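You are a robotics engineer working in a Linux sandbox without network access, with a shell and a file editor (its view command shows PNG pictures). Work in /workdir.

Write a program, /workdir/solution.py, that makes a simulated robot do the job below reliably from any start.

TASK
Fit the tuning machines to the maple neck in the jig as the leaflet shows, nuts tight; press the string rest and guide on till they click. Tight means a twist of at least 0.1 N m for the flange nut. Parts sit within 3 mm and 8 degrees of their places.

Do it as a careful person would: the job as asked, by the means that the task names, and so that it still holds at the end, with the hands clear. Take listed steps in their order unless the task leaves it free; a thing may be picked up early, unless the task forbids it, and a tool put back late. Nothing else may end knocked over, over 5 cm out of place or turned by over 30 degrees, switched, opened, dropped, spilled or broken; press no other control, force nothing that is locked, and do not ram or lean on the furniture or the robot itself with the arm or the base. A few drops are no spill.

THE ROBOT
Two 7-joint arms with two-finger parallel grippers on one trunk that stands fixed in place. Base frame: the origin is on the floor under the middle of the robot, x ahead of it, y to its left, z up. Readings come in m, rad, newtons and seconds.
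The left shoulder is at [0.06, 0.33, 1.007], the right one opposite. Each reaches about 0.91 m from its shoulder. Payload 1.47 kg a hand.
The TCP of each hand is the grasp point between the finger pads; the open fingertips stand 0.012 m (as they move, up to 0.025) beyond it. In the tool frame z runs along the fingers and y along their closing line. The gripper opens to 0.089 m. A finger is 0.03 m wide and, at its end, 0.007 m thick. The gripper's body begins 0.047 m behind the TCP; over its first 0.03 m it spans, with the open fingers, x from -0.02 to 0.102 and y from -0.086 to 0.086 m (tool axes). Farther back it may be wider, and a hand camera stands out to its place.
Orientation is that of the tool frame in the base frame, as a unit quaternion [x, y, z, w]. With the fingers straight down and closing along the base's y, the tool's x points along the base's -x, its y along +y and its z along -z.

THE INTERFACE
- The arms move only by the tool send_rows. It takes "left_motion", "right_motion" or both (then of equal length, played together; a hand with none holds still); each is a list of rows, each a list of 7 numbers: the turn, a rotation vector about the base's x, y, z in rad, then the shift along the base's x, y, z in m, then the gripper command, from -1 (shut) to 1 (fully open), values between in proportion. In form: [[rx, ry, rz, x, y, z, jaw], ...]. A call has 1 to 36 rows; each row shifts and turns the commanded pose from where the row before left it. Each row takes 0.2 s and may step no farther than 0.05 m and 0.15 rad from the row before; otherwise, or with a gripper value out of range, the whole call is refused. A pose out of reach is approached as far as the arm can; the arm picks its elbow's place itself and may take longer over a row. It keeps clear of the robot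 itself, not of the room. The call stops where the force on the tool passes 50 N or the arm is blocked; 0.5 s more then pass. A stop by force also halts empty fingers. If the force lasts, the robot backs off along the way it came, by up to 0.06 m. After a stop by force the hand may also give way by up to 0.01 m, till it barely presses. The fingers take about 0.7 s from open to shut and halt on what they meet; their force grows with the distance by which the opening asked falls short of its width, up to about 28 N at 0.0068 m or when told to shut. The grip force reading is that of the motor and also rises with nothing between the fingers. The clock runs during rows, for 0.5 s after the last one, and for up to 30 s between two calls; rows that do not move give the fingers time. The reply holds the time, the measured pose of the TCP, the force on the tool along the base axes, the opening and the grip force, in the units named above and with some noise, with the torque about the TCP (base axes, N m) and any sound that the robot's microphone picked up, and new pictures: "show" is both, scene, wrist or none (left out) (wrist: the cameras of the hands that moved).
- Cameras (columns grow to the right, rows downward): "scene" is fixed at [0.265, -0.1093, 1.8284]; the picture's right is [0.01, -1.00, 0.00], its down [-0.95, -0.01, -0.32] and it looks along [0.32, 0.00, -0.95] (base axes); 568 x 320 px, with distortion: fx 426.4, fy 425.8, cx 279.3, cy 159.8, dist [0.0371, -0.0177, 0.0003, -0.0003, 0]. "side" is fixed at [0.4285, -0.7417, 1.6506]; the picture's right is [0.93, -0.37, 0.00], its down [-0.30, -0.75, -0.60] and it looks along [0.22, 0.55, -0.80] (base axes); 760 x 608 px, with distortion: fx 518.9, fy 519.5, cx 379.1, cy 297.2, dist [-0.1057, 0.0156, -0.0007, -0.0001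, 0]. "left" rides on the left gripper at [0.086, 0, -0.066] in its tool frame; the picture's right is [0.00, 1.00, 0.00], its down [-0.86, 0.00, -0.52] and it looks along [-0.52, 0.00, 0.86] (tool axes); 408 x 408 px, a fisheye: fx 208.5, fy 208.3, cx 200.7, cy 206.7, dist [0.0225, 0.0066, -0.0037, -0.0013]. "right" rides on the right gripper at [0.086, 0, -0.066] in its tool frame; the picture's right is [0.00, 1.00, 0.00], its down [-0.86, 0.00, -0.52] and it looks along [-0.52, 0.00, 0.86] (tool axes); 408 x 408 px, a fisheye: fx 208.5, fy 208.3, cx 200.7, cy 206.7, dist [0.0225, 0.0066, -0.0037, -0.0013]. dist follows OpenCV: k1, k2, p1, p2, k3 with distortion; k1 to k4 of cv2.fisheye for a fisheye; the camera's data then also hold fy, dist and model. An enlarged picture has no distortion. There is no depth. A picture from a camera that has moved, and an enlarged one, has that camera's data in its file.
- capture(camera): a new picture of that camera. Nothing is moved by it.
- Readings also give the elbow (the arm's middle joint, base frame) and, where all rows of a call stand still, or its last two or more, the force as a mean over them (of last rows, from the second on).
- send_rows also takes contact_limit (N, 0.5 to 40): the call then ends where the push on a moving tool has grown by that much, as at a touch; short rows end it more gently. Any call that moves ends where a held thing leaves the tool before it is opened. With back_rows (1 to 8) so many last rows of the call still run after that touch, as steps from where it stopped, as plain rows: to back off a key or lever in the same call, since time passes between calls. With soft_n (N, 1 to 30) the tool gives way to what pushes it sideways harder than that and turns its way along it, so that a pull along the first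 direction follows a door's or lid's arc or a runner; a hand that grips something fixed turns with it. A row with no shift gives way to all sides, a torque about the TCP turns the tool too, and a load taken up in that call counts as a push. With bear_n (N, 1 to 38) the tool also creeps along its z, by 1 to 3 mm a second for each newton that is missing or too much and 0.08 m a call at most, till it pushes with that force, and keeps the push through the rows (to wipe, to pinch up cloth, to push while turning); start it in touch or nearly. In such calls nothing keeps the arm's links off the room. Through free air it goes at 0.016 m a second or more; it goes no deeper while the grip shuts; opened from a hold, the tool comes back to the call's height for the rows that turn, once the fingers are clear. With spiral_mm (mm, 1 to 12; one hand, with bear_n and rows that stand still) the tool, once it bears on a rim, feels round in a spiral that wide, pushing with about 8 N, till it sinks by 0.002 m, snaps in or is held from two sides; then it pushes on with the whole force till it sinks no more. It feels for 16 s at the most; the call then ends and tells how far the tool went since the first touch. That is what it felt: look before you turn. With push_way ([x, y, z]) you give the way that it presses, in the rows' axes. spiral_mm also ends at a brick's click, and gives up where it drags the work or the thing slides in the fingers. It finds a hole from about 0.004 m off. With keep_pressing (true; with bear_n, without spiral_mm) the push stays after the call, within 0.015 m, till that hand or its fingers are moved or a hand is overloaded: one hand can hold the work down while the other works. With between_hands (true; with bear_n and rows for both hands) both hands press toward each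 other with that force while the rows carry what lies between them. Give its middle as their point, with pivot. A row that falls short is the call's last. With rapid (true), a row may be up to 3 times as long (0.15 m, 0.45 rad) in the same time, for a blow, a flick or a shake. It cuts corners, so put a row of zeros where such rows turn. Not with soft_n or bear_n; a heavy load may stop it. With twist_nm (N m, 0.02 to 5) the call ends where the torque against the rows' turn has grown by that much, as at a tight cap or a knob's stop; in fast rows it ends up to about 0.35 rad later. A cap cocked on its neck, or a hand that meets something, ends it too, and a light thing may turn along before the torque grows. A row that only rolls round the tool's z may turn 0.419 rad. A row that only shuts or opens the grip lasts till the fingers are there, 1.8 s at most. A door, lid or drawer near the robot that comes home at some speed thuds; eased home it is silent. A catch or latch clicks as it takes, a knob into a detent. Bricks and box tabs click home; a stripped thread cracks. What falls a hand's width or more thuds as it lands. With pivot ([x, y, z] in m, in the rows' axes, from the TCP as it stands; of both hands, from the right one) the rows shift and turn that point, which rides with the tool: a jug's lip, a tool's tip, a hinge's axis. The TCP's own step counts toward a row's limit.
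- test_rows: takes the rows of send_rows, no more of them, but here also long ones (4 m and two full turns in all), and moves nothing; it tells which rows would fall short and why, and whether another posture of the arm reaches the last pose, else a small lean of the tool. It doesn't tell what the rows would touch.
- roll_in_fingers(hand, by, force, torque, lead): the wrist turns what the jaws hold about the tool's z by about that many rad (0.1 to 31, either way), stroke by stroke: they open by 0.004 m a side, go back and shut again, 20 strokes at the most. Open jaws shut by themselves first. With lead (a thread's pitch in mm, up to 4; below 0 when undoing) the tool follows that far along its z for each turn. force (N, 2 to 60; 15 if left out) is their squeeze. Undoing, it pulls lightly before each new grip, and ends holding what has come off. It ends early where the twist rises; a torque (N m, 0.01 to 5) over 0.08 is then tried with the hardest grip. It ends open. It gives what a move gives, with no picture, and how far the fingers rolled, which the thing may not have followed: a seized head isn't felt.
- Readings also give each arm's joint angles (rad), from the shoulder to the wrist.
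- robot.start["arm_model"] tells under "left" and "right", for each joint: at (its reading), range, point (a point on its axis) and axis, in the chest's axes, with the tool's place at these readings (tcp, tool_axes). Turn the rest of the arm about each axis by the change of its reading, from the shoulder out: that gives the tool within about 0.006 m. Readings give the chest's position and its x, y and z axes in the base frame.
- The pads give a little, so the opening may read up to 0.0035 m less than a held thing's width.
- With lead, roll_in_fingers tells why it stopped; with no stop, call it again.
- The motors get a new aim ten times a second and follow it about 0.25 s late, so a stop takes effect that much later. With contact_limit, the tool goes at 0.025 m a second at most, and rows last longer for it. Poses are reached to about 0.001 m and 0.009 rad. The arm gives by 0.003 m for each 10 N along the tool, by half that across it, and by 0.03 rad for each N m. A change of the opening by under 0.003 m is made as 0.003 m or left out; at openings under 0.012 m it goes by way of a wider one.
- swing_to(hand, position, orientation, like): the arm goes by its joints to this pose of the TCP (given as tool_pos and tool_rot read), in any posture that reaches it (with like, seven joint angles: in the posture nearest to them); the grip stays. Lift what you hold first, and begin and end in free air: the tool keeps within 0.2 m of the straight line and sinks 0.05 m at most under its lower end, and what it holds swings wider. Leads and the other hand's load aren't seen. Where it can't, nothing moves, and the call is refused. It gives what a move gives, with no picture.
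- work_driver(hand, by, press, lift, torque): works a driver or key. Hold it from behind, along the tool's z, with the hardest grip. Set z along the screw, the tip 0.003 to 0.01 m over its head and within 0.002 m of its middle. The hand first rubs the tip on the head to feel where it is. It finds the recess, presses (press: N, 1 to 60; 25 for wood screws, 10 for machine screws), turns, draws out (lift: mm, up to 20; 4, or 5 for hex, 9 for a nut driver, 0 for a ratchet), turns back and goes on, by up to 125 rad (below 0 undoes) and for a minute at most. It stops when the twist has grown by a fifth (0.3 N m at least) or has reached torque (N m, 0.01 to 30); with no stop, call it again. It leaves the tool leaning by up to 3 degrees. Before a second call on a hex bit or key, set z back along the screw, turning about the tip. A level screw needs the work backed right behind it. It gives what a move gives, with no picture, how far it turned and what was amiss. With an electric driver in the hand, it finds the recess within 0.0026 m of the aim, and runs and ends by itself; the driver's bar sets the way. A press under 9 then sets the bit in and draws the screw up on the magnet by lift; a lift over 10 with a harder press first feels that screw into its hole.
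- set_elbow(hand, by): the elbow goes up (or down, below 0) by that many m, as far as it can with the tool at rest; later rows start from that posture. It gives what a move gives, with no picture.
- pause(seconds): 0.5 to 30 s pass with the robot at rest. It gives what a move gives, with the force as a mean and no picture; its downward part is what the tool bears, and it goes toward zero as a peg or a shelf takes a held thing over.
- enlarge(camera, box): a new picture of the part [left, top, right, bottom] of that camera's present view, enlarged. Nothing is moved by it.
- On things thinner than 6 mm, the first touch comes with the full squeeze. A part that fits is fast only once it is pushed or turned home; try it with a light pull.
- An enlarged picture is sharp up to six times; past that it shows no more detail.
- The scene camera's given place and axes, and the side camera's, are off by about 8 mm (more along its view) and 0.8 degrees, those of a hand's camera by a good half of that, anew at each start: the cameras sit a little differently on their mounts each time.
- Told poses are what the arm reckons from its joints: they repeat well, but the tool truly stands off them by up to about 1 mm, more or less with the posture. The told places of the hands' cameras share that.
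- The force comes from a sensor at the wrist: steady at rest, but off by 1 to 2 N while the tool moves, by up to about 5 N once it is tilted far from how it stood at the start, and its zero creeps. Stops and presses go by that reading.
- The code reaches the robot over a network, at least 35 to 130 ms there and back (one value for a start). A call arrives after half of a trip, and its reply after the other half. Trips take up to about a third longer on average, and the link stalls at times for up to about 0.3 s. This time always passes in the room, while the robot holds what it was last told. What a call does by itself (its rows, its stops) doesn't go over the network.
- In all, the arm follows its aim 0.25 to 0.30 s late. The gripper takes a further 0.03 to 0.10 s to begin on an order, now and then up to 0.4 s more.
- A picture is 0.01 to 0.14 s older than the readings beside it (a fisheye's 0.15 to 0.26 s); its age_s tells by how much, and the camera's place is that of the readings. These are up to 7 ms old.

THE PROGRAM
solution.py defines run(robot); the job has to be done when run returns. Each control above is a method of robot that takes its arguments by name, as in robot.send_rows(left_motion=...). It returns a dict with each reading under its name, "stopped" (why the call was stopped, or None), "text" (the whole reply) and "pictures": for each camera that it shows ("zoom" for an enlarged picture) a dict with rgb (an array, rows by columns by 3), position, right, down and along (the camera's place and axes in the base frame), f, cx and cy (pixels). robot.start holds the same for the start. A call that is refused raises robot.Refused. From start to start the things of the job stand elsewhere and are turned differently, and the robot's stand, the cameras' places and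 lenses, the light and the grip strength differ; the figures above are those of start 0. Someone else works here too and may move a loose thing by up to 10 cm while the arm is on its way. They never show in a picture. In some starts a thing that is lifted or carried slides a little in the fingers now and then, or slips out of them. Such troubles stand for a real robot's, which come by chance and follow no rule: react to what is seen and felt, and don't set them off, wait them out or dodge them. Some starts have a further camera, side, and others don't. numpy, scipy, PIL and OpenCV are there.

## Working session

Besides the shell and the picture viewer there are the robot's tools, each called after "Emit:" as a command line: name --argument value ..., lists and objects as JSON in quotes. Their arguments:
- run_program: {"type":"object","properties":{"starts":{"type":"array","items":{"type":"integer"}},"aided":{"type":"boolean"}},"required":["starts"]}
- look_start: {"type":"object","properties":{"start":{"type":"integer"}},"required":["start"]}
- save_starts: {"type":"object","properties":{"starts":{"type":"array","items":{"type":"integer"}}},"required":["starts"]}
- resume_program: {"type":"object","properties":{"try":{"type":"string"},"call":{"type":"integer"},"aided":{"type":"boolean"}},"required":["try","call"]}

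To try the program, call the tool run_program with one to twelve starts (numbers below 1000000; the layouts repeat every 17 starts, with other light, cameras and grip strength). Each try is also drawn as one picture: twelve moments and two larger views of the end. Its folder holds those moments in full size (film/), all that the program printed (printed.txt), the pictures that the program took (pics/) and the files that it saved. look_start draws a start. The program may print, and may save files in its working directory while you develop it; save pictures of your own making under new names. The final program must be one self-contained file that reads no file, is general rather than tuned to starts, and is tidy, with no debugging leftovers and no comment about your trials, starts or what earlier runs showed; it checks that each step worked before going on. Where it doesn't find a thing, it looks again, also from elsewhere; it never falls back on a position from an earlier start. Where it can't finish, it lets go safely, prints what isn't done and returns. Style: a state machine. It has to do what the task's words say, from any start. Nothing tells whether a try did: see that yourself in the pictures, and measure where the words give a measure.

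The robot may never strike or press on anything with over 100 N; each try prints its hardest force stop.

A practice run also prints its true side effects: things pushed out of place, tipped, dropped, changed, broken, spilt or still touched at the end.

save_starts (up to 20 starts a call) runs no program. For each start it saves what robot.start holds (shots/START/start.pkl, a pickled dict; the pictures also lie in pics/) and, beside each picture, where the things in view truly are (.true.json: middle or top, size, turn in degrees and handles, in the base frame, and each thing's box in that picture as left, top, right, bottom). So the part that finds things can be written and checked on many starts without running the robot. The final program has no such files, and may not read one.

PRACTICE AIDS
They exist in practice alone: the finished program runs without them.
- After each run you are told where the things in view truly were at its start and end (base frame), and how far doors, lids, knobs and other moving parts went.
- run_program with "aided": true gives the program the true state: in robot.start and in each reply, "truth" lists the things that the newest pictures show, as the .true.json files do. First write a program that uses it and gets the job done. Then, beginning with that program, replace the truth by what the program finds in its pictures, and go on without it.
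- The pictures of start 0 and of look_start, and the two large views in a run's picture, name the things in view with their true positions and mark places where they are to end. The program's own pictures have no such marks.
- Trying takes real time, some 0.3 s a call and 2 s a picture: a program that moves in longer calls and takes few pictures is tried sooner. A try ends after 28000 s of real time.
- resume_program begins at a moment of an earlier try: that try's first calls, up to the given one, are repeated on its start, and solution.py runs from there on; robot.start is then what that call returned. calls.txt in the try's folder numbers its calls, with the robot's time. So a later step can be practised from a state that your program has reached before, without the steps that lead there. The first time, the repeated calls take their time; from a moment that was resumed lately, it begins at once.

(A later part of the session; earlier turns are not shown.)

```bash
cd /workdir; ls; wc -l src/*; cat mk.sh; ls runs 2>/dev/null | tail -5
```

```text
ba.py
ba2.py
c5.py
cal5.npy
dims.py
dims2.py
drop.py
e1.py
e10.py
e11.py
e12.py
e13.py
e14.py
e15.py
e16.py
e17.py
e18.py
e19.py
e2.py
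e3.py
e4.py
e5.py
e6.py
e7.py
e8.py
e9.py
ev.py
g1.py
g2.py
g3.py
ld.py
lib.py
lib0.py
mk.sh
mont.py
nuts.sh
pics
res.sh
runs
shots
solution.py
src
src_v1
src_v2
src_v3
src_v4
src_v5
src_v6
start0
t1.py
t10.py
t11.py
t12.py
t13.py
t14.py
t15.py
t16.py
t17.py
t18.py
t19.py
t2.py
t20.py
t21.py
t22.py
t23.py
t24.py
t25.py
t26.py
t27.py
t28.py
t29.py
t3.py
t30.py
t31.py
t32.py
t4.py
t5.py
t6.py
t7.py
t8.py
t9.py
tab.py
tr.py
vis0.py
    95 src/00_head.py
   108 src/10_shapes.py
   216 src/20_vision.py
    49 src/25_find.py
   343 src/27_parts.py
   224 src/30_arm.py
   472 src/40_bench.py
    92 src/45_spanner.py
   574 src/50_job.py
   104 src/dbg.py
  2277 total
#!/bin/bash
# mk.sh exp.py : development build
cat src/[0-8]*.py src/dbg.py "$@" > solution.py; python3 -c "import ast;ast.parse(open('solution.py').read())"; date
050_start178
050_start180
050_start181
050_start184
050_start185
```

```bash
cd /workdir; cat src/50_job.py
```

```text
# ---------------------------------------------------------------- the job

NECK_ON_JIG = Pose(vec(z=26))
NECK_OVER_JIG = 73 * MM
NECK_HOLD = Pose(vec(0, -240, 14.2), pointing(-90))
HEEL_HOLD = Pose(vec(0, -430, 22), pointing(-90))
CRADLE_PLACE = Pose(vec(0, -500, 0))
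PIN_PLACE = Pose(vec(0, -66.3, 0))
SLOT_PLACE = Pose(vec(0, -97.8, 6))
FRETBOARD_PLACE = Pose(vec(0, -116, 11))
FLAT_IN_UPRIGHT = Pose(vec(0, -2.8, 5.8), [[-1, 0, 0], [0, 0, 1], [0, 1, 0]])
LOOSE_NUT_HEIGHT = 6 * MM
PATIENCE = 40


class Job(Bench):
    """The state machine: each state is a method that returns the next one, or raises Trouble."""

    def __init__(self, robot):
        super().__init__(robot)
        self.troubles = Trouble, robot.Refused
        self.empty_nests, self.bare_posts, self.loose_nuts = list(range(6)), list(range(6)), []
        self.neck_fitted = self.rest_fitted = self.guide_fitted = False
        self.neck_home, self.rest_top, self.rest_turns = None, None, 0
        self.resume = None

    # ---- finding the work

    def glimpses(self):
        """Whole pictures from both hands: first from where they are, then from other places."""
        yield from (self.left.look(), self.right.look())
        for x, yaw in itertools.product((0.45, 0.55), (180, 120, 240)):
            self.right.go(Pose([x, -0.15, 1.1], pointing(yaw)))
            yield self.right.look()

    def find_work(self):
        for view in self.glimpses():
            match, guess = find_headstock(view, np.arange(0.69, 0.88, 0.03))
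            if match < 0.25:
                continue
            self.jig = guess @ JIG_BESIDE_NECK
            self.use(self.left).go(self.left.viewpoint(guess.p, 0.22, 10))
            match, self.neck = find_headstock(self.left.look(guess.p, 0.085), guess.p[2] + np.arange(-0.04, 0.041, 0.01))
            if match > 0.5:
                return self.calibrate_left
        raise Trouble('the neck is nowhere to be seen')

    def calibrate(self, arm):
        """Finds where the arm's camera really sits, by the holes seen from all round and a touch on the jig."""
        sightings = []
        for winding, distance, angle in ((-120, 0.13, 10), (-60, 0.17, 30), (0, 0.13, 10), (0, 0.17, 30),
                                         (60, 0.13, 10), (120, 0.17, 30)):
            self.travel(arm, arm.viewpoint(self.neck.p, distance, angle, winding))
            view = arm.look(self.neck.p, 0.065)
            seen, merit = fit_holes(view, self.neck, 16 * MM)
            if merit > 0.5:
                sightings.append((view, seen))
        if len(sightings) < 5:
            raise Trouble('the holes do not show clearly')
        arm.mount, neck, miss = fit_mount(sightings, CAMERA_MOUNT, self.neck)
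        if miss > 0.4 * MM:
            raise Trouble('the sightings of the holes disagree')
        jig = neck @ JIG_BESIDE_NECK
        spot = max((fingertips(jig(vec(x, y)), jig.yaw + 180) for x, y in ((-40, 70), (-30, -110))), key=arm.slack)
        arm.grip(0.0)
        self.travel(arm, spot.raised(22 * MM))
        if not arm.touch(spot.raised(-22 * MM), slow=44 * MM):
            raise Trouble("the jig's plate is not where it should be")
        error = arm.pose.p[2] - spot.p[2]
        arm.rise(0.05)
        arm.mount, self.neck, self.jig = arm.mount.raised(-error), neck.raised(error), jig.raised(error)
        log('calibrated', arm.side, (arm.mount.p - CAMERA_MOUNT.p) * 1e3, 'miss', miss * 1e3, 'n', len(sightings), self.neck, 'error', error * 1e3)

    def calibrate_left(self):
        self.calibrate(self.use(self.left))
        return self.calibrate_right

    def calibrate_right(self):
        self.calibrate(self.use(self.right))
        return self.find_jig

    def find_jig(self):
        self.see_nests(self.look_at_nests(), 20 * MM)
        self.board, self.neck_home = self.jig @ BOARD_UNDER_JIG, self.neck
        self.reference = self.overview()
        return self.take_tuner

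    def farthest(self, indices):
        """That one of the nests, or posts, which lies farthest from the left shoulder, if no stray is in its way."""
        def rank(index):
            place = self.nest(index).p
            return all(norm((part.points - place)[:, :2]).min() > 0.02 for part in self.loose), norm(place - self.left.shoulder)

        return max(indices, key=rank)

    # ---- the tuners

    def nest(self, index):
        return self.jig @ upright(POSTS[index] * MM, -90 * np.sign(POSTS[index][0]))

    def look_at_nests(self, winding=0.0):
        arm, point = self.use(self.left), self.jig(vec(z=15))
        self.travel(arm, arm.viewpoint(point, 0.19, 22, winding))
        return arm.look(point, 0.072)

    def see_nests(self, view, radius):
        """Takes the jig's place from a picture of the nests."""
        jig, merit = locate(view.behind(*[part.placed for part in self.fitted]), NESTS, [self.jig], radius, PLANAR)
        log('nests', merit, self.jig.inverse() @ jig)
        show(view, (NESTS, jig))
        if merit < 0.4:
            raise Trouble('the nests do not show clearly')
        self.jig = upright(jig.p, self.jig.yaw + 0.3 * wrap(jig.yaw - self.jig.yaw))

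    def take_tuner(self):
        def places():
            return [self.nest(self.farthest(self.empty_nests))]

        arm, holds = self.left, TUNERS.holds(range(-190, 11, 10))
        part = self.pick_out(TUNERS, lambda part: self.choose(arm, part, self.bound_for(arm, part, holds, places()))[0])
        return self.seat_tuner if self.fetch(arm, part, holds, places()) else self.take_tuner

    def seat_tuner(self):
        arm, index = self.left, self.farthest(self.empty_nests)
        for _ in range(2):
            self.present(arm, self.nest(index), 12 * MM, 38 * MM)
            self.see_nests(arm.look(self.jig.p, 0.06).behind((TUNER, arm.pose @ arm.held[1].inverse())), 3 * MM)
            goal = self.nest(index) @ arm.held[1]
            arm.settle(goal.raised(8 * MM))
            if arm.feel_in(goal, 2.5 * MM):
                arm.release()
                self.empty_nests.remove(index)
                self.fitted.append(Part(TUNERS, self.nest(index)))
                arm.rise(0.04)
                return self.check_nests
            arm.rise(0.02)
        raise Trouble('the tuner does not go into its nest')

    def seated(self, view, index):
        """Whether the picture shows a tuner sitting in that nest."""
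        nest = self.nest(index)
        others = [part.placed for part in self.fitted if norm(part.pose.p - nest.p) > 0.02]
        seen, merit = locate(view.behind(*others), TUNER, [nest], 3 * MM, PLANAR)
        log('  seated', index, merit, nest.inverse() @ seen)
        return merit > 0.45 and norm(seen.p - nest.p) < 2 * MM and angle_between(seen.R, nest.R) < 6.0

    def check_nests(self):
        unseen = [index for index in range(6) if index not in self.empty_nests]
        for winding in 0, 60, -60:
            view = self.look_at_nests(winding)
            self.see_nests(view, 6 * MM)
            unseen = [index for index in unseen if not self.seated(view, index)]
            if not unseen:
                break
        self.empty_nests += unseen
        self.fitted = [Part(TUNERS, self.nest(index)) for index in range(6) if index not in self.empty_nests]
        return self.take_tuner if self.empty_nests else self.sight_jig

    # ---- the neck

    def sight_jig(self):
        """Takes the jig's direction from the far end of its plate."""
        arm, cradle = self.use(self.right), self.jig @ CRADLE_PLACE
        self.travel(arm, arm.viewpoint(cradle.p, 0.22, 15))
        view = arm.look(cradle.p, 0.095)
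        seen, merit = locate(view, PLATE_END, [cradle], 15 * MM, SLIDING)
        log('plate end', merit, cradle.inverse() @ seen, heading(self.jig.p - seen.p) - 90.0)
        show(view, (PLATE_END, seen))
        if merit > 0.5:
            self.jig = upright(self.jig.p, heading(self.jig.p - seen.p) - 90.0)
        return self.take_neck

    def watch(self, point):
        """Brings the left hand's camera over a point, high enough for the neck to pass under it."""
        self.travel(self.left, self.left.viewpoint(np.r_[point[:2], self.jig.p[2]], 0.23, 5))

    def track_neck(self, expected):
        """The neck's pose as the left hand's camera sees it, near where it is expected."""
        view = self.left.look(expected.p, 0.06)
        neck, merit = locate(view.linear(), HOLES, [expected.raised(z * MM) for z in (0, -4, 4, -8, -14, -20)], 6 * MM, FREE)
        log('track', merit, self.jig.inverse() @ neck, rotvec(neck.R) * 57.3, self.right.read('force'))
        show(view, (HOLES, neck))
        if merit < 0.5:
            raise Trouble('the neck is not where it should be')
        return neck

    def find_neck(self):
        """Looks whether the neck still lies where it did, and else where it does."""
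        self.watch(self.neck.p)
        match, guess = find_headstock(self.left.look(self.neck.p, 0.12), self.neck.p[2] + np.arange(-0.02, 0.021, 0.01))
        if match < 0.25:
            raise Trouble('the neck is nowhere to be seen')
        seen, merit = fit_holes(self.left.look(guess.p, 0.06), guess, 8 * MM)
        log('neck', match, merit, self.neck.inverse() @ seen)
        if merit < 0.5:
            raise Trouble('the holes do not show clearly')
        if norm(seen.p - self.neck.p) > 4 * MM or angle_between(seen.R, self.neck.R) > 2.0:
            self.neck = seen

    def grip_neck(self):
        arm, tool = self.right, self.neck @ NECK_HOLD
        arm.grip(NECKS.opening)
        self.descend(arm, tool)
        width = arm.grip(0.0)
        log('neck width', width * 1e3, (arm.pose.p - tool.p) * 1e3, arm.pose.yaw - tool.yaw)
        if abs(width - NECKS.width) > 3 * MM:
            raise Trouble('the neck is not between the fingers')
        arm.held = NECKS, NECK_HOLD

    def lift_neck(self):
        arm = self.right
        arm.go(arm.aim.raised(0.012), step=0.006)
        arm.go(Pose([*arm.aim.p[:2], (self.jig @ arm.held[1]).p[2] + NECK_OVER_JIG], arm.aim.R), step=0.012)

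    def steer_neck(self, height):
        """The tool's pose that brings the held neck, as a picture shows it now, that high over the jig."""
        arm, goal = self.right, self.jig.raised(height)
        seen = self.track_neck(arm.pose @ arm.held[1].inverse())
        arm.held = NECKS, seen.inverse() @ arm.pose
        if angle_between(seen.R, goal.R) > 1.5:
            return goal @ arm.held[1]
        return Pose(arm.pose.p + goal.p - seen.p, arm.aim.R)

    def take_neck(self):
        self.use(self.left)
        self.find_neck()
        self.grip_neck()
        self.lift_neck()
        self.right.go(self.steer_neck(NECK_OVER_JIG), step=0.02)
        return self.lower_neck

    def lower_neck(self):
        arm = self.right
        self.watch(self.jig.p)
        for height in 66, 64:
            arm.settle(self.steer_neck(height * MM))
        for height in 56, 48, 40:
            if arm.touch(self.steer_neck(height * MM), 12.0, hold=3):
                raise Trouble('the neck does not go over the posts')
        seat = Pose([*arm.pose.p[:2], (self.jig @ NECK_ON_JIG @ arm.held[1]).p[2]], arm.aim.R)
        arm.touch(seat.raised(-1 * MM), 12.0, 20 * MM, hold=2)
        log('neck down', (arm.pose.p - seat.p) * 1e3, arm.read('force'))
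        if arm.pose.p[2] - seat.p[2] > 8 * MM:
            raise Trouble('the neck does not come down over the posts')
        arm.release()
        self.neck = self.jig @ NECK_ON_JIG
        arm.rise(0.05)
        return self.centre_heel

    def centre_heel(self):
        """Shuts the jaws on the neck near its heel, which brings that to the middle of the cradle."""
        arm, tool = self.use(self.right), self.neck @ HEEL_HOLD
        arm.grip(0.076)
        self.descend(arm, tool)
        width = arm.grip(0.0)
        log('heel', width * 1e3, (arm.pose.p - tool.p) * 1e3, arm.read('force'))
        arm.grip(0.076)
        arm.rise(0.04)
        return self.check_neck

    def check_neck(self):
        """Feels whether the fretboard has come down at both ends; if not, the neck is taken off again."""
        arm, highest = self.use(self.right), 0.0
        arm.grip(0.0)
        for y in -470, -150:
            spot = fingertips(self.neck(vec(0, y, 11)), 180)
            self.travel(arm, spot.raised(0.022))
            arm.touch(spot.raised(-4 * MM), slow=26 * MM)
            log('fretboard at', y, (arm.pose.p - spot.p) * 1e3)
            highest = max(highest, arm.pose.p[2] - spot.p[2])
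            arm.rise(0.02)
        if highest > 2 * MM:
            self.grip_neck()
            self.put_neck_back()
            return self.check_nests
        self.neck_fitted, self.reference = True, self.overview()
        return self.take_nut

    def put_neck_back(self):
        """Lays the held neck beside the jig again."""
        arm, home = self.right, self.neck_home @ self.right.held[1]
        self.lift_neck()
        arm.go(Pose([*home.p[:2], arm.aim.p[2]], home.R), step=0.02)
        arm.touch(home.raised(-2 * MM), 10.0, 20 * MM)
        arm.release()
        self.neck = self.neck_home
        arm.rise(0.05)

    # ---- the nuts

    def post(self, index):
        return self.neck @ Pose(POSTS[index] * MM)

    def take_nut(self):
        part, holds = self.pick_out(NUTS), NUTS.holds(range(30, 360, 60), offsets=(-7, 7))
        places = [upright(self.post(self.farthest(self.bare_posts)).p, yaw) for yaw in ANY_YAW]
        return self.set_nut if self.fetch(self.left, part, holds, places) else self.take_nut

    def aim_at(self, arm, shape, point, height, radius):
        """Brings the held part over a post or pin near that point; returns the tool's pose with the part at its foot."""
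        place = self.handiest(arm, [upright(point, yaw) for yaw in ANY_YAW])
        view = self.present(arm, place, height, radius)
        seen, merit = locate(view, shape, [place], 2.5 * MM, SLIDING)
        log('post or pin', merit, (seen.p - point) * 1e3)
        show(view, (shape, seen))
        return (seen if merit > 0.45 else place) @ arm.held[1]

    def set_nut(self):
        arm, index = self.left, self.farthest(self.bare_posts)
        goal = self.aim_at(arm, POST, self.post(index).p, 23 * MM, 24 * MM)
        arm.settle(goal.raised(20 * MM))
        if not arm.feel_in(goal.raised(LOOSE_NUT_HEIGHT), 3 * MM):
            raise Trouble('the nut does not go over its post')
        nut = Part(NUTS, (goal @ arm.held[1].inverse()).raised(LOOSE_NUT_HEIGHT))
        arm.release()
        self.bare_posts.remove(index)
        self.loose_nuts.append((index, nut))
        self.fitted.append(nut)
        arm.rise(0.03)
        return self.take_nut if self.bare_posts else self.tighten_nut

    def see_nut(self, spanner, post):
        """Takes the nut's place on its post from a close picture; tells whether one shows it."""
        arm, nut = spanner.arm, spanner.nut
        trials = [upright(post.p, yaw).raised(spanner.gap) for yaw in range(0, 60, 6)]
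        for side in 0, 50, -50:
            self.travel(arm, spanner.at(spanner.middle + side).raised(post.p[2] + 0.034 - nut.pose.p[2]))
            view = arm.look(post(vec(z=10)), 0.02)
            seen, merit = locate(view.behind((POST, post)), NUT, trials, 2.5 * MM, PLANAR)
            log('nut on post', arm.side, spanner.pitch, merit, post.inverse() @ seen)
            show(view, (NUT, seen))
            if merit > 0.5:
                nut.pose = seen
                return True
        return False

    def tighten_nut(self):
        index, nut = self.loose_nuts[0]
        post = self.post(index)
        spanner = Spanner(self.hand_for(upright(post.p) @ NUTS.hold(0)), nut, post.p[2])
        spanner.arm.grip(NUTS.opening)
        if not self.see_nut(spanner, post):
            self.bare_posts.append(self.loose_nuts.pop(0)[0])
            self.fitted.remove(nut)
            return self.take_nut
        spanner.tighten()
        self.loose_nuts.pop(0)
        if self.loose_nuts:
            return self.tighten_nut
        self.reference = self.overview()
        return self.take_rest

    # ---- the string rest

    def take_rest(self):
        part = self.pick_out(RESTS)
        if part.kind is RESTS:
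            return self.adjust_rest if self.fetch(self.right, part, RESTS.holds((0, 180), pitches=[0])) else self.take_rest
        yaws = (90, 270) if self.rest_top is None else [90 if part.pose.R[:, 1] @ self.rest_top > 0 else 270]
        return self.pass_rest if self.fetch(self.left, part, FLAT_RESTS.holds(yaws, pitches=[0])) else self.take_rest

    def meet(self, hold):
        """Brings the left hand to where the hands meet; returns the pose that the rest, counted upright, has there."""
        bar = Pose(self.board(vec(-55, 140, 70)), turn('x', 45))
        tool = bar @ FLAT_IN_UPRIGHT @ hold
        (self.carry if self.left.held else self.travel)(self.left, tool)
        self.left.settle(tool)
        return bar.shifted(self.left.pose.p - tool.p)

    def hand_over(self, bar, giver, taker, kind, hold):
        """The right hand goes in to the rest, which changes hands, and comes out again."""
        right = self.right
        grip = right.held[1] if right.held else hold
        right.go(bar @ grip.raised(0.06))
        try:
            right.go(bar @ grip.raised(0.015), step=0.015)
            if right.touch(bar @ grip):
                raise Trouble('the fingers do not get round the string rest')
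            right.send([], hold=3)
            miss = (bar.inverse()(right.pose.p) - grip.p) * [1, 0, 1]
            width = taker.grip(0.0)
            log('hand over', width * 1e3, miss * 1e3)
            if abs(width - kind.width) > 1.5 * MM:
                taker.grip(kind.opening)
                raise Trouble('the string rest is not between the fingers')
            giver.release()
            taker.held = kind, hold.shifted(miss) if taker is right else hold
        finally:
            right.go(bar @ grip.raised(0.06), step=0.015)

    def pass_rest(self):
        """The left hand tips the lying rest half way up, and the right hand takes it from there by its faces."""
        self.face(self.left, FLAT_RESTS.hold(90))
        self.right.grip(RESTS.opening)
        self.hand_over(self.meet(self.left.held[1]), self.left, self.right, RESTS, RESTS.hold(180).raised(-4 * MM))
        return self.adjust_rest

    @staticmethod
    def face(arm, like):
        """Counts the held rest, which looks the same when turned end for end, that way round which is like that hold."""
        kind, hold = arm.held
        if angle_between(hold.R, like.R) > 90.0:
            arm.held = kind, upright(vec(), 180) @ hold

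    def adjust_rest(self):
        """Stands the rest on the fretboard and takes it anew, level and at the height that the slot needs."""
        arm, place = self.use(self.right), self.neck @ FRETBOARD_PLACE
        self.face(arm, RESTS.hold(180))
        self.descend(arm, (place @ arm.held[1]).raised(14 * MM))
        arm.touch(arm.aim.raised(-18 * MM), slow=18 * MM)
        log('stood', (arm.pose.p - (place @ arm.held[1]).p) * 1e3, 'width', arm.opening * 1e3)
        arm.grip(13 * MM)
        arm.held, tool = None, place @ RESTS.hold(180)
        arm.go(tool)
        log('regrip', (arm.pose.p - tool.p) * 1e3)
        if abs(arm.grip(0.0) - RESTS.width) > 1.5 * MM:
            raise Trouble('the string rest is not between the fingers')
        arm.held = RESTS, RESTS.hold(180).raised(arm.pose.p[2] - tool.p[2])
        return self.seat_rest

    def seat_rest(self):
        arm, slot = self.right, self.neck @ SLOT_PLACE
        view = self.present(arm, slot, 16 * MM, 36 * MM)
        seen, merit = locate(view, SLOT, [slot], 2 * MM, SLIDING)
        log('slot', merit, slot.inverse() @ seen)
        show(view, (SLOT, seen))
        slot, arm.clicked = seen if merit > 0.5 else slot, False
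        if not self.find_slot(arm, slot):
            return self.adjust_rest
        if not arm.press((10, 18, 26) if self.rest_turns < 2 else (18, 26, 32, 38)):
            arm.rise(0.04)
            return self.turn_rest
        arm.release()
        self.rest_fitted = True
        self.fitted.append(Part(RESTS, slot))
        arm.rise(0.04)
        return self.take_guide

    @staticmethod
    def find_slot(arm, slot):
        """Pecks across the fretboard's end till the held rest sinks in; tells False if it has slid in the fingers."""
        def over(across, height):
            return slot @ Pose([0.0, across, height]) @ arm.held[1]

        arm.go(over(-9 * MM, 11 * MM))
        arm.touch(over(-9 * MM, 0.0), slow=12 * MM)
        fretboard, across = arm.pose.p[2] - over(0.0, 0.0).p[2], 0.0
        log('fretboard', fretboard * 1e3)
        if abs(fretboard - 5 * MM) > 1.6 * MM:
            arm.rise(6 * MM)
            return False
        for _ in range(8):
            start = over(across, fretboard + 2.5 * MM)
            arm.rise(start.p[2] - arm.pose.p[2])
            arm.settle(start)
            arm.touch(arm.aim.raised(-11 * MM), slow=12 * MM)
            _, across, height = (arm.pose.p - over(0.0, fretboard).p) @ slot.R
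            log('peck', height * 1e3, across * 1e3, arm.read('force'))
            if height < -3 * MM or arm.clicked:
                return True
            across += 0.6 * MM if height > -MM else -0.6 * MM
        raise Trouble('the string rest does not go into its slot')

    def turn_rest(self):
        """The rest does not click this way up: the left hand lays it down, to take it the other way round."""
        hold = FLAT_RESTS.hold(90)
        self.carry(self.right, Pose(self.jig(vec(-110, -180, 70)), pointing(180)))
        self.left.grip(FLAT_RESTS.opening)
        self.hand_over(self.meet(hold), self.right, self.left, FLAT_RESTS, hold)
        place = self.put_down(self.left, self.places_for(self.left, FLAT_RESTS.holds([270], pitches=[0])))
        self.rest_top, self.rest_turns = -place.R[:, 1], self.rest_turns + 1
        return self.take_rest

    # ---- the string guide

    def take_guide(self):
        places = [upright((self.neck @ PIN_PLACE).p, yaw) for yaw in ANY_YAW]
        holds = GUIDES.holds(ANY_YAW, offsets=(-7, 7))
        return self.set_guide if self.fetch(self.left, self.pick_out(GUIDES), holds, places) else self.take_guide

    def set_guide(self):
        arm = self.left
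        goal = self.aim_at(arm, PIN, (self.neck @ PIN_PLACE).p, 18 * MM, 22 * MM)
        arm.settle(goal.raised(9 * MM), 0.3 * MM)
        arm.clicked = False
        if not arm.feel_in(goal, 4 * MM):
            raise Trouble('the string guide does not go over its pin')
        self.fitted.append(Part(GUIDES, goal @ arm.held[1].inverse()))
        arm.release()
        self.guide_fitted = arm.clicked
        arm.rise(0.03)
        return self.withdraw if self.guide_fitted else self.press_guide

    def press_guide(self):
        top = fingertips(self.fitted[-1].pose(vec(z=11.4)), self.neck.yaw + 180)
        arm = self.hand_for(top)
        arm.grip(0.0)
        self.travel(arm, top.raised(0.012))
        arm.settle(top.raised(6 * MM))
        arm.clicked = False
        if not arm.touch(top.raised(-3 * MM)):
            self.fitted.pop()
            arm.rise(0.04)
            return self.take_guide
        log('touch', (arm.pose.p - top.p) * 1e3)
        if not arm.press((10, 18, 26, 32, 38)):
            arm.rise(8 * MM)
            arm.touch(top.raised(-20 * MM), 40.0, 30 * MM)
        arm.rise(0.04)
        if not arm.clicked:
            raise Trouble('the string guide does not click')
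        self.guide_fitted = True
        return self.withdraw

    def withdraw(self):
        self.park(self.right)
        self.park(self.left)
        return None

    # ---- troubles

    def recover(self):
        """Draws the hands clear and puts down what they hold."""
        for arm in self.right, self.left:
            if not arm.held and arm.jaw < -0.99:
                arm.grip(arm.opening + 9 * MM)
            if self.jig and arm.pose.p[2] < self.jig.p[2] + 0.085:
                arm.rise(0.03)
        if self.right.held and self.right.held[0] is NECKS:
            self.put_neck_back()
        for arm in self.right, self.left:
            if arm.held:
                self.put_down(arm)
        return self.resume

    def retry(self, state):
        """The state with which to go on after a trouble in that one."""
        return {self.calibrate_left: self.find_work, self.calibrate_right: self.find_work, self.find_jig: self.find_work,
                self.seat_tuner: self.check_nests, self.take_neck: self.check_nests, self.lower_neck: self.check_nests,
                self.centre_heel: self.check_neck, self.set_nut: self.take_nut, self.pass_rest: self.take_rest,
                self.adjust_rest: self.take_rest, self.seat_rest: self.take_rest,
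                self.turn_rest: self.take_rest, self.set_guide: self.take_guide,
                self.recover: self.resume}.get(state, state)

    def remaining(self):
        """What is still to be done, and how often."""
        return {'tuner in its nest': len(self.empty_nests), 'neck on the posts': int(not self.neck_fitted),
                'nut on its post': len(self.bare_posts), 'nut tight': len(self.bare_posts) + len(self.loose_nuts),
                'string rest clicked in': int(not self.rest_fitted),
                'string guide clicked on': int(not self.guide_fitted)}

    def run(self, state):
        """Steps from state to state till the job is done, or till it has not got on for too long."""
        least, patience = np.inf, PATIENCE
        while state and patience:
            try:
                log('STATE', state.__name__)
                state = state()
            except self.troubles as trouble:
                log('TROUBLE', trouble)
                print(f'{state.__name__}: {trouble}')
                state, self.resume = self.recover, self.retry(state)
            left = sum(self.remaining().values())
            least, patience = min(least, left), PATIENCE if left < least else patience - 1
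        for step in (self.recover, self.withdraw) if state and self.jig else ():
            with contextlib.suppress(*self.troubles):
                step()
        undone = ', '.join(f'{what} ({count})' for what, count in self.remaining().items() if count)
        print(f'Not done: {undone}' if undone else 'Done')


def run(robot):
    job = Job(robot)
    job.run(job.find_work)
```

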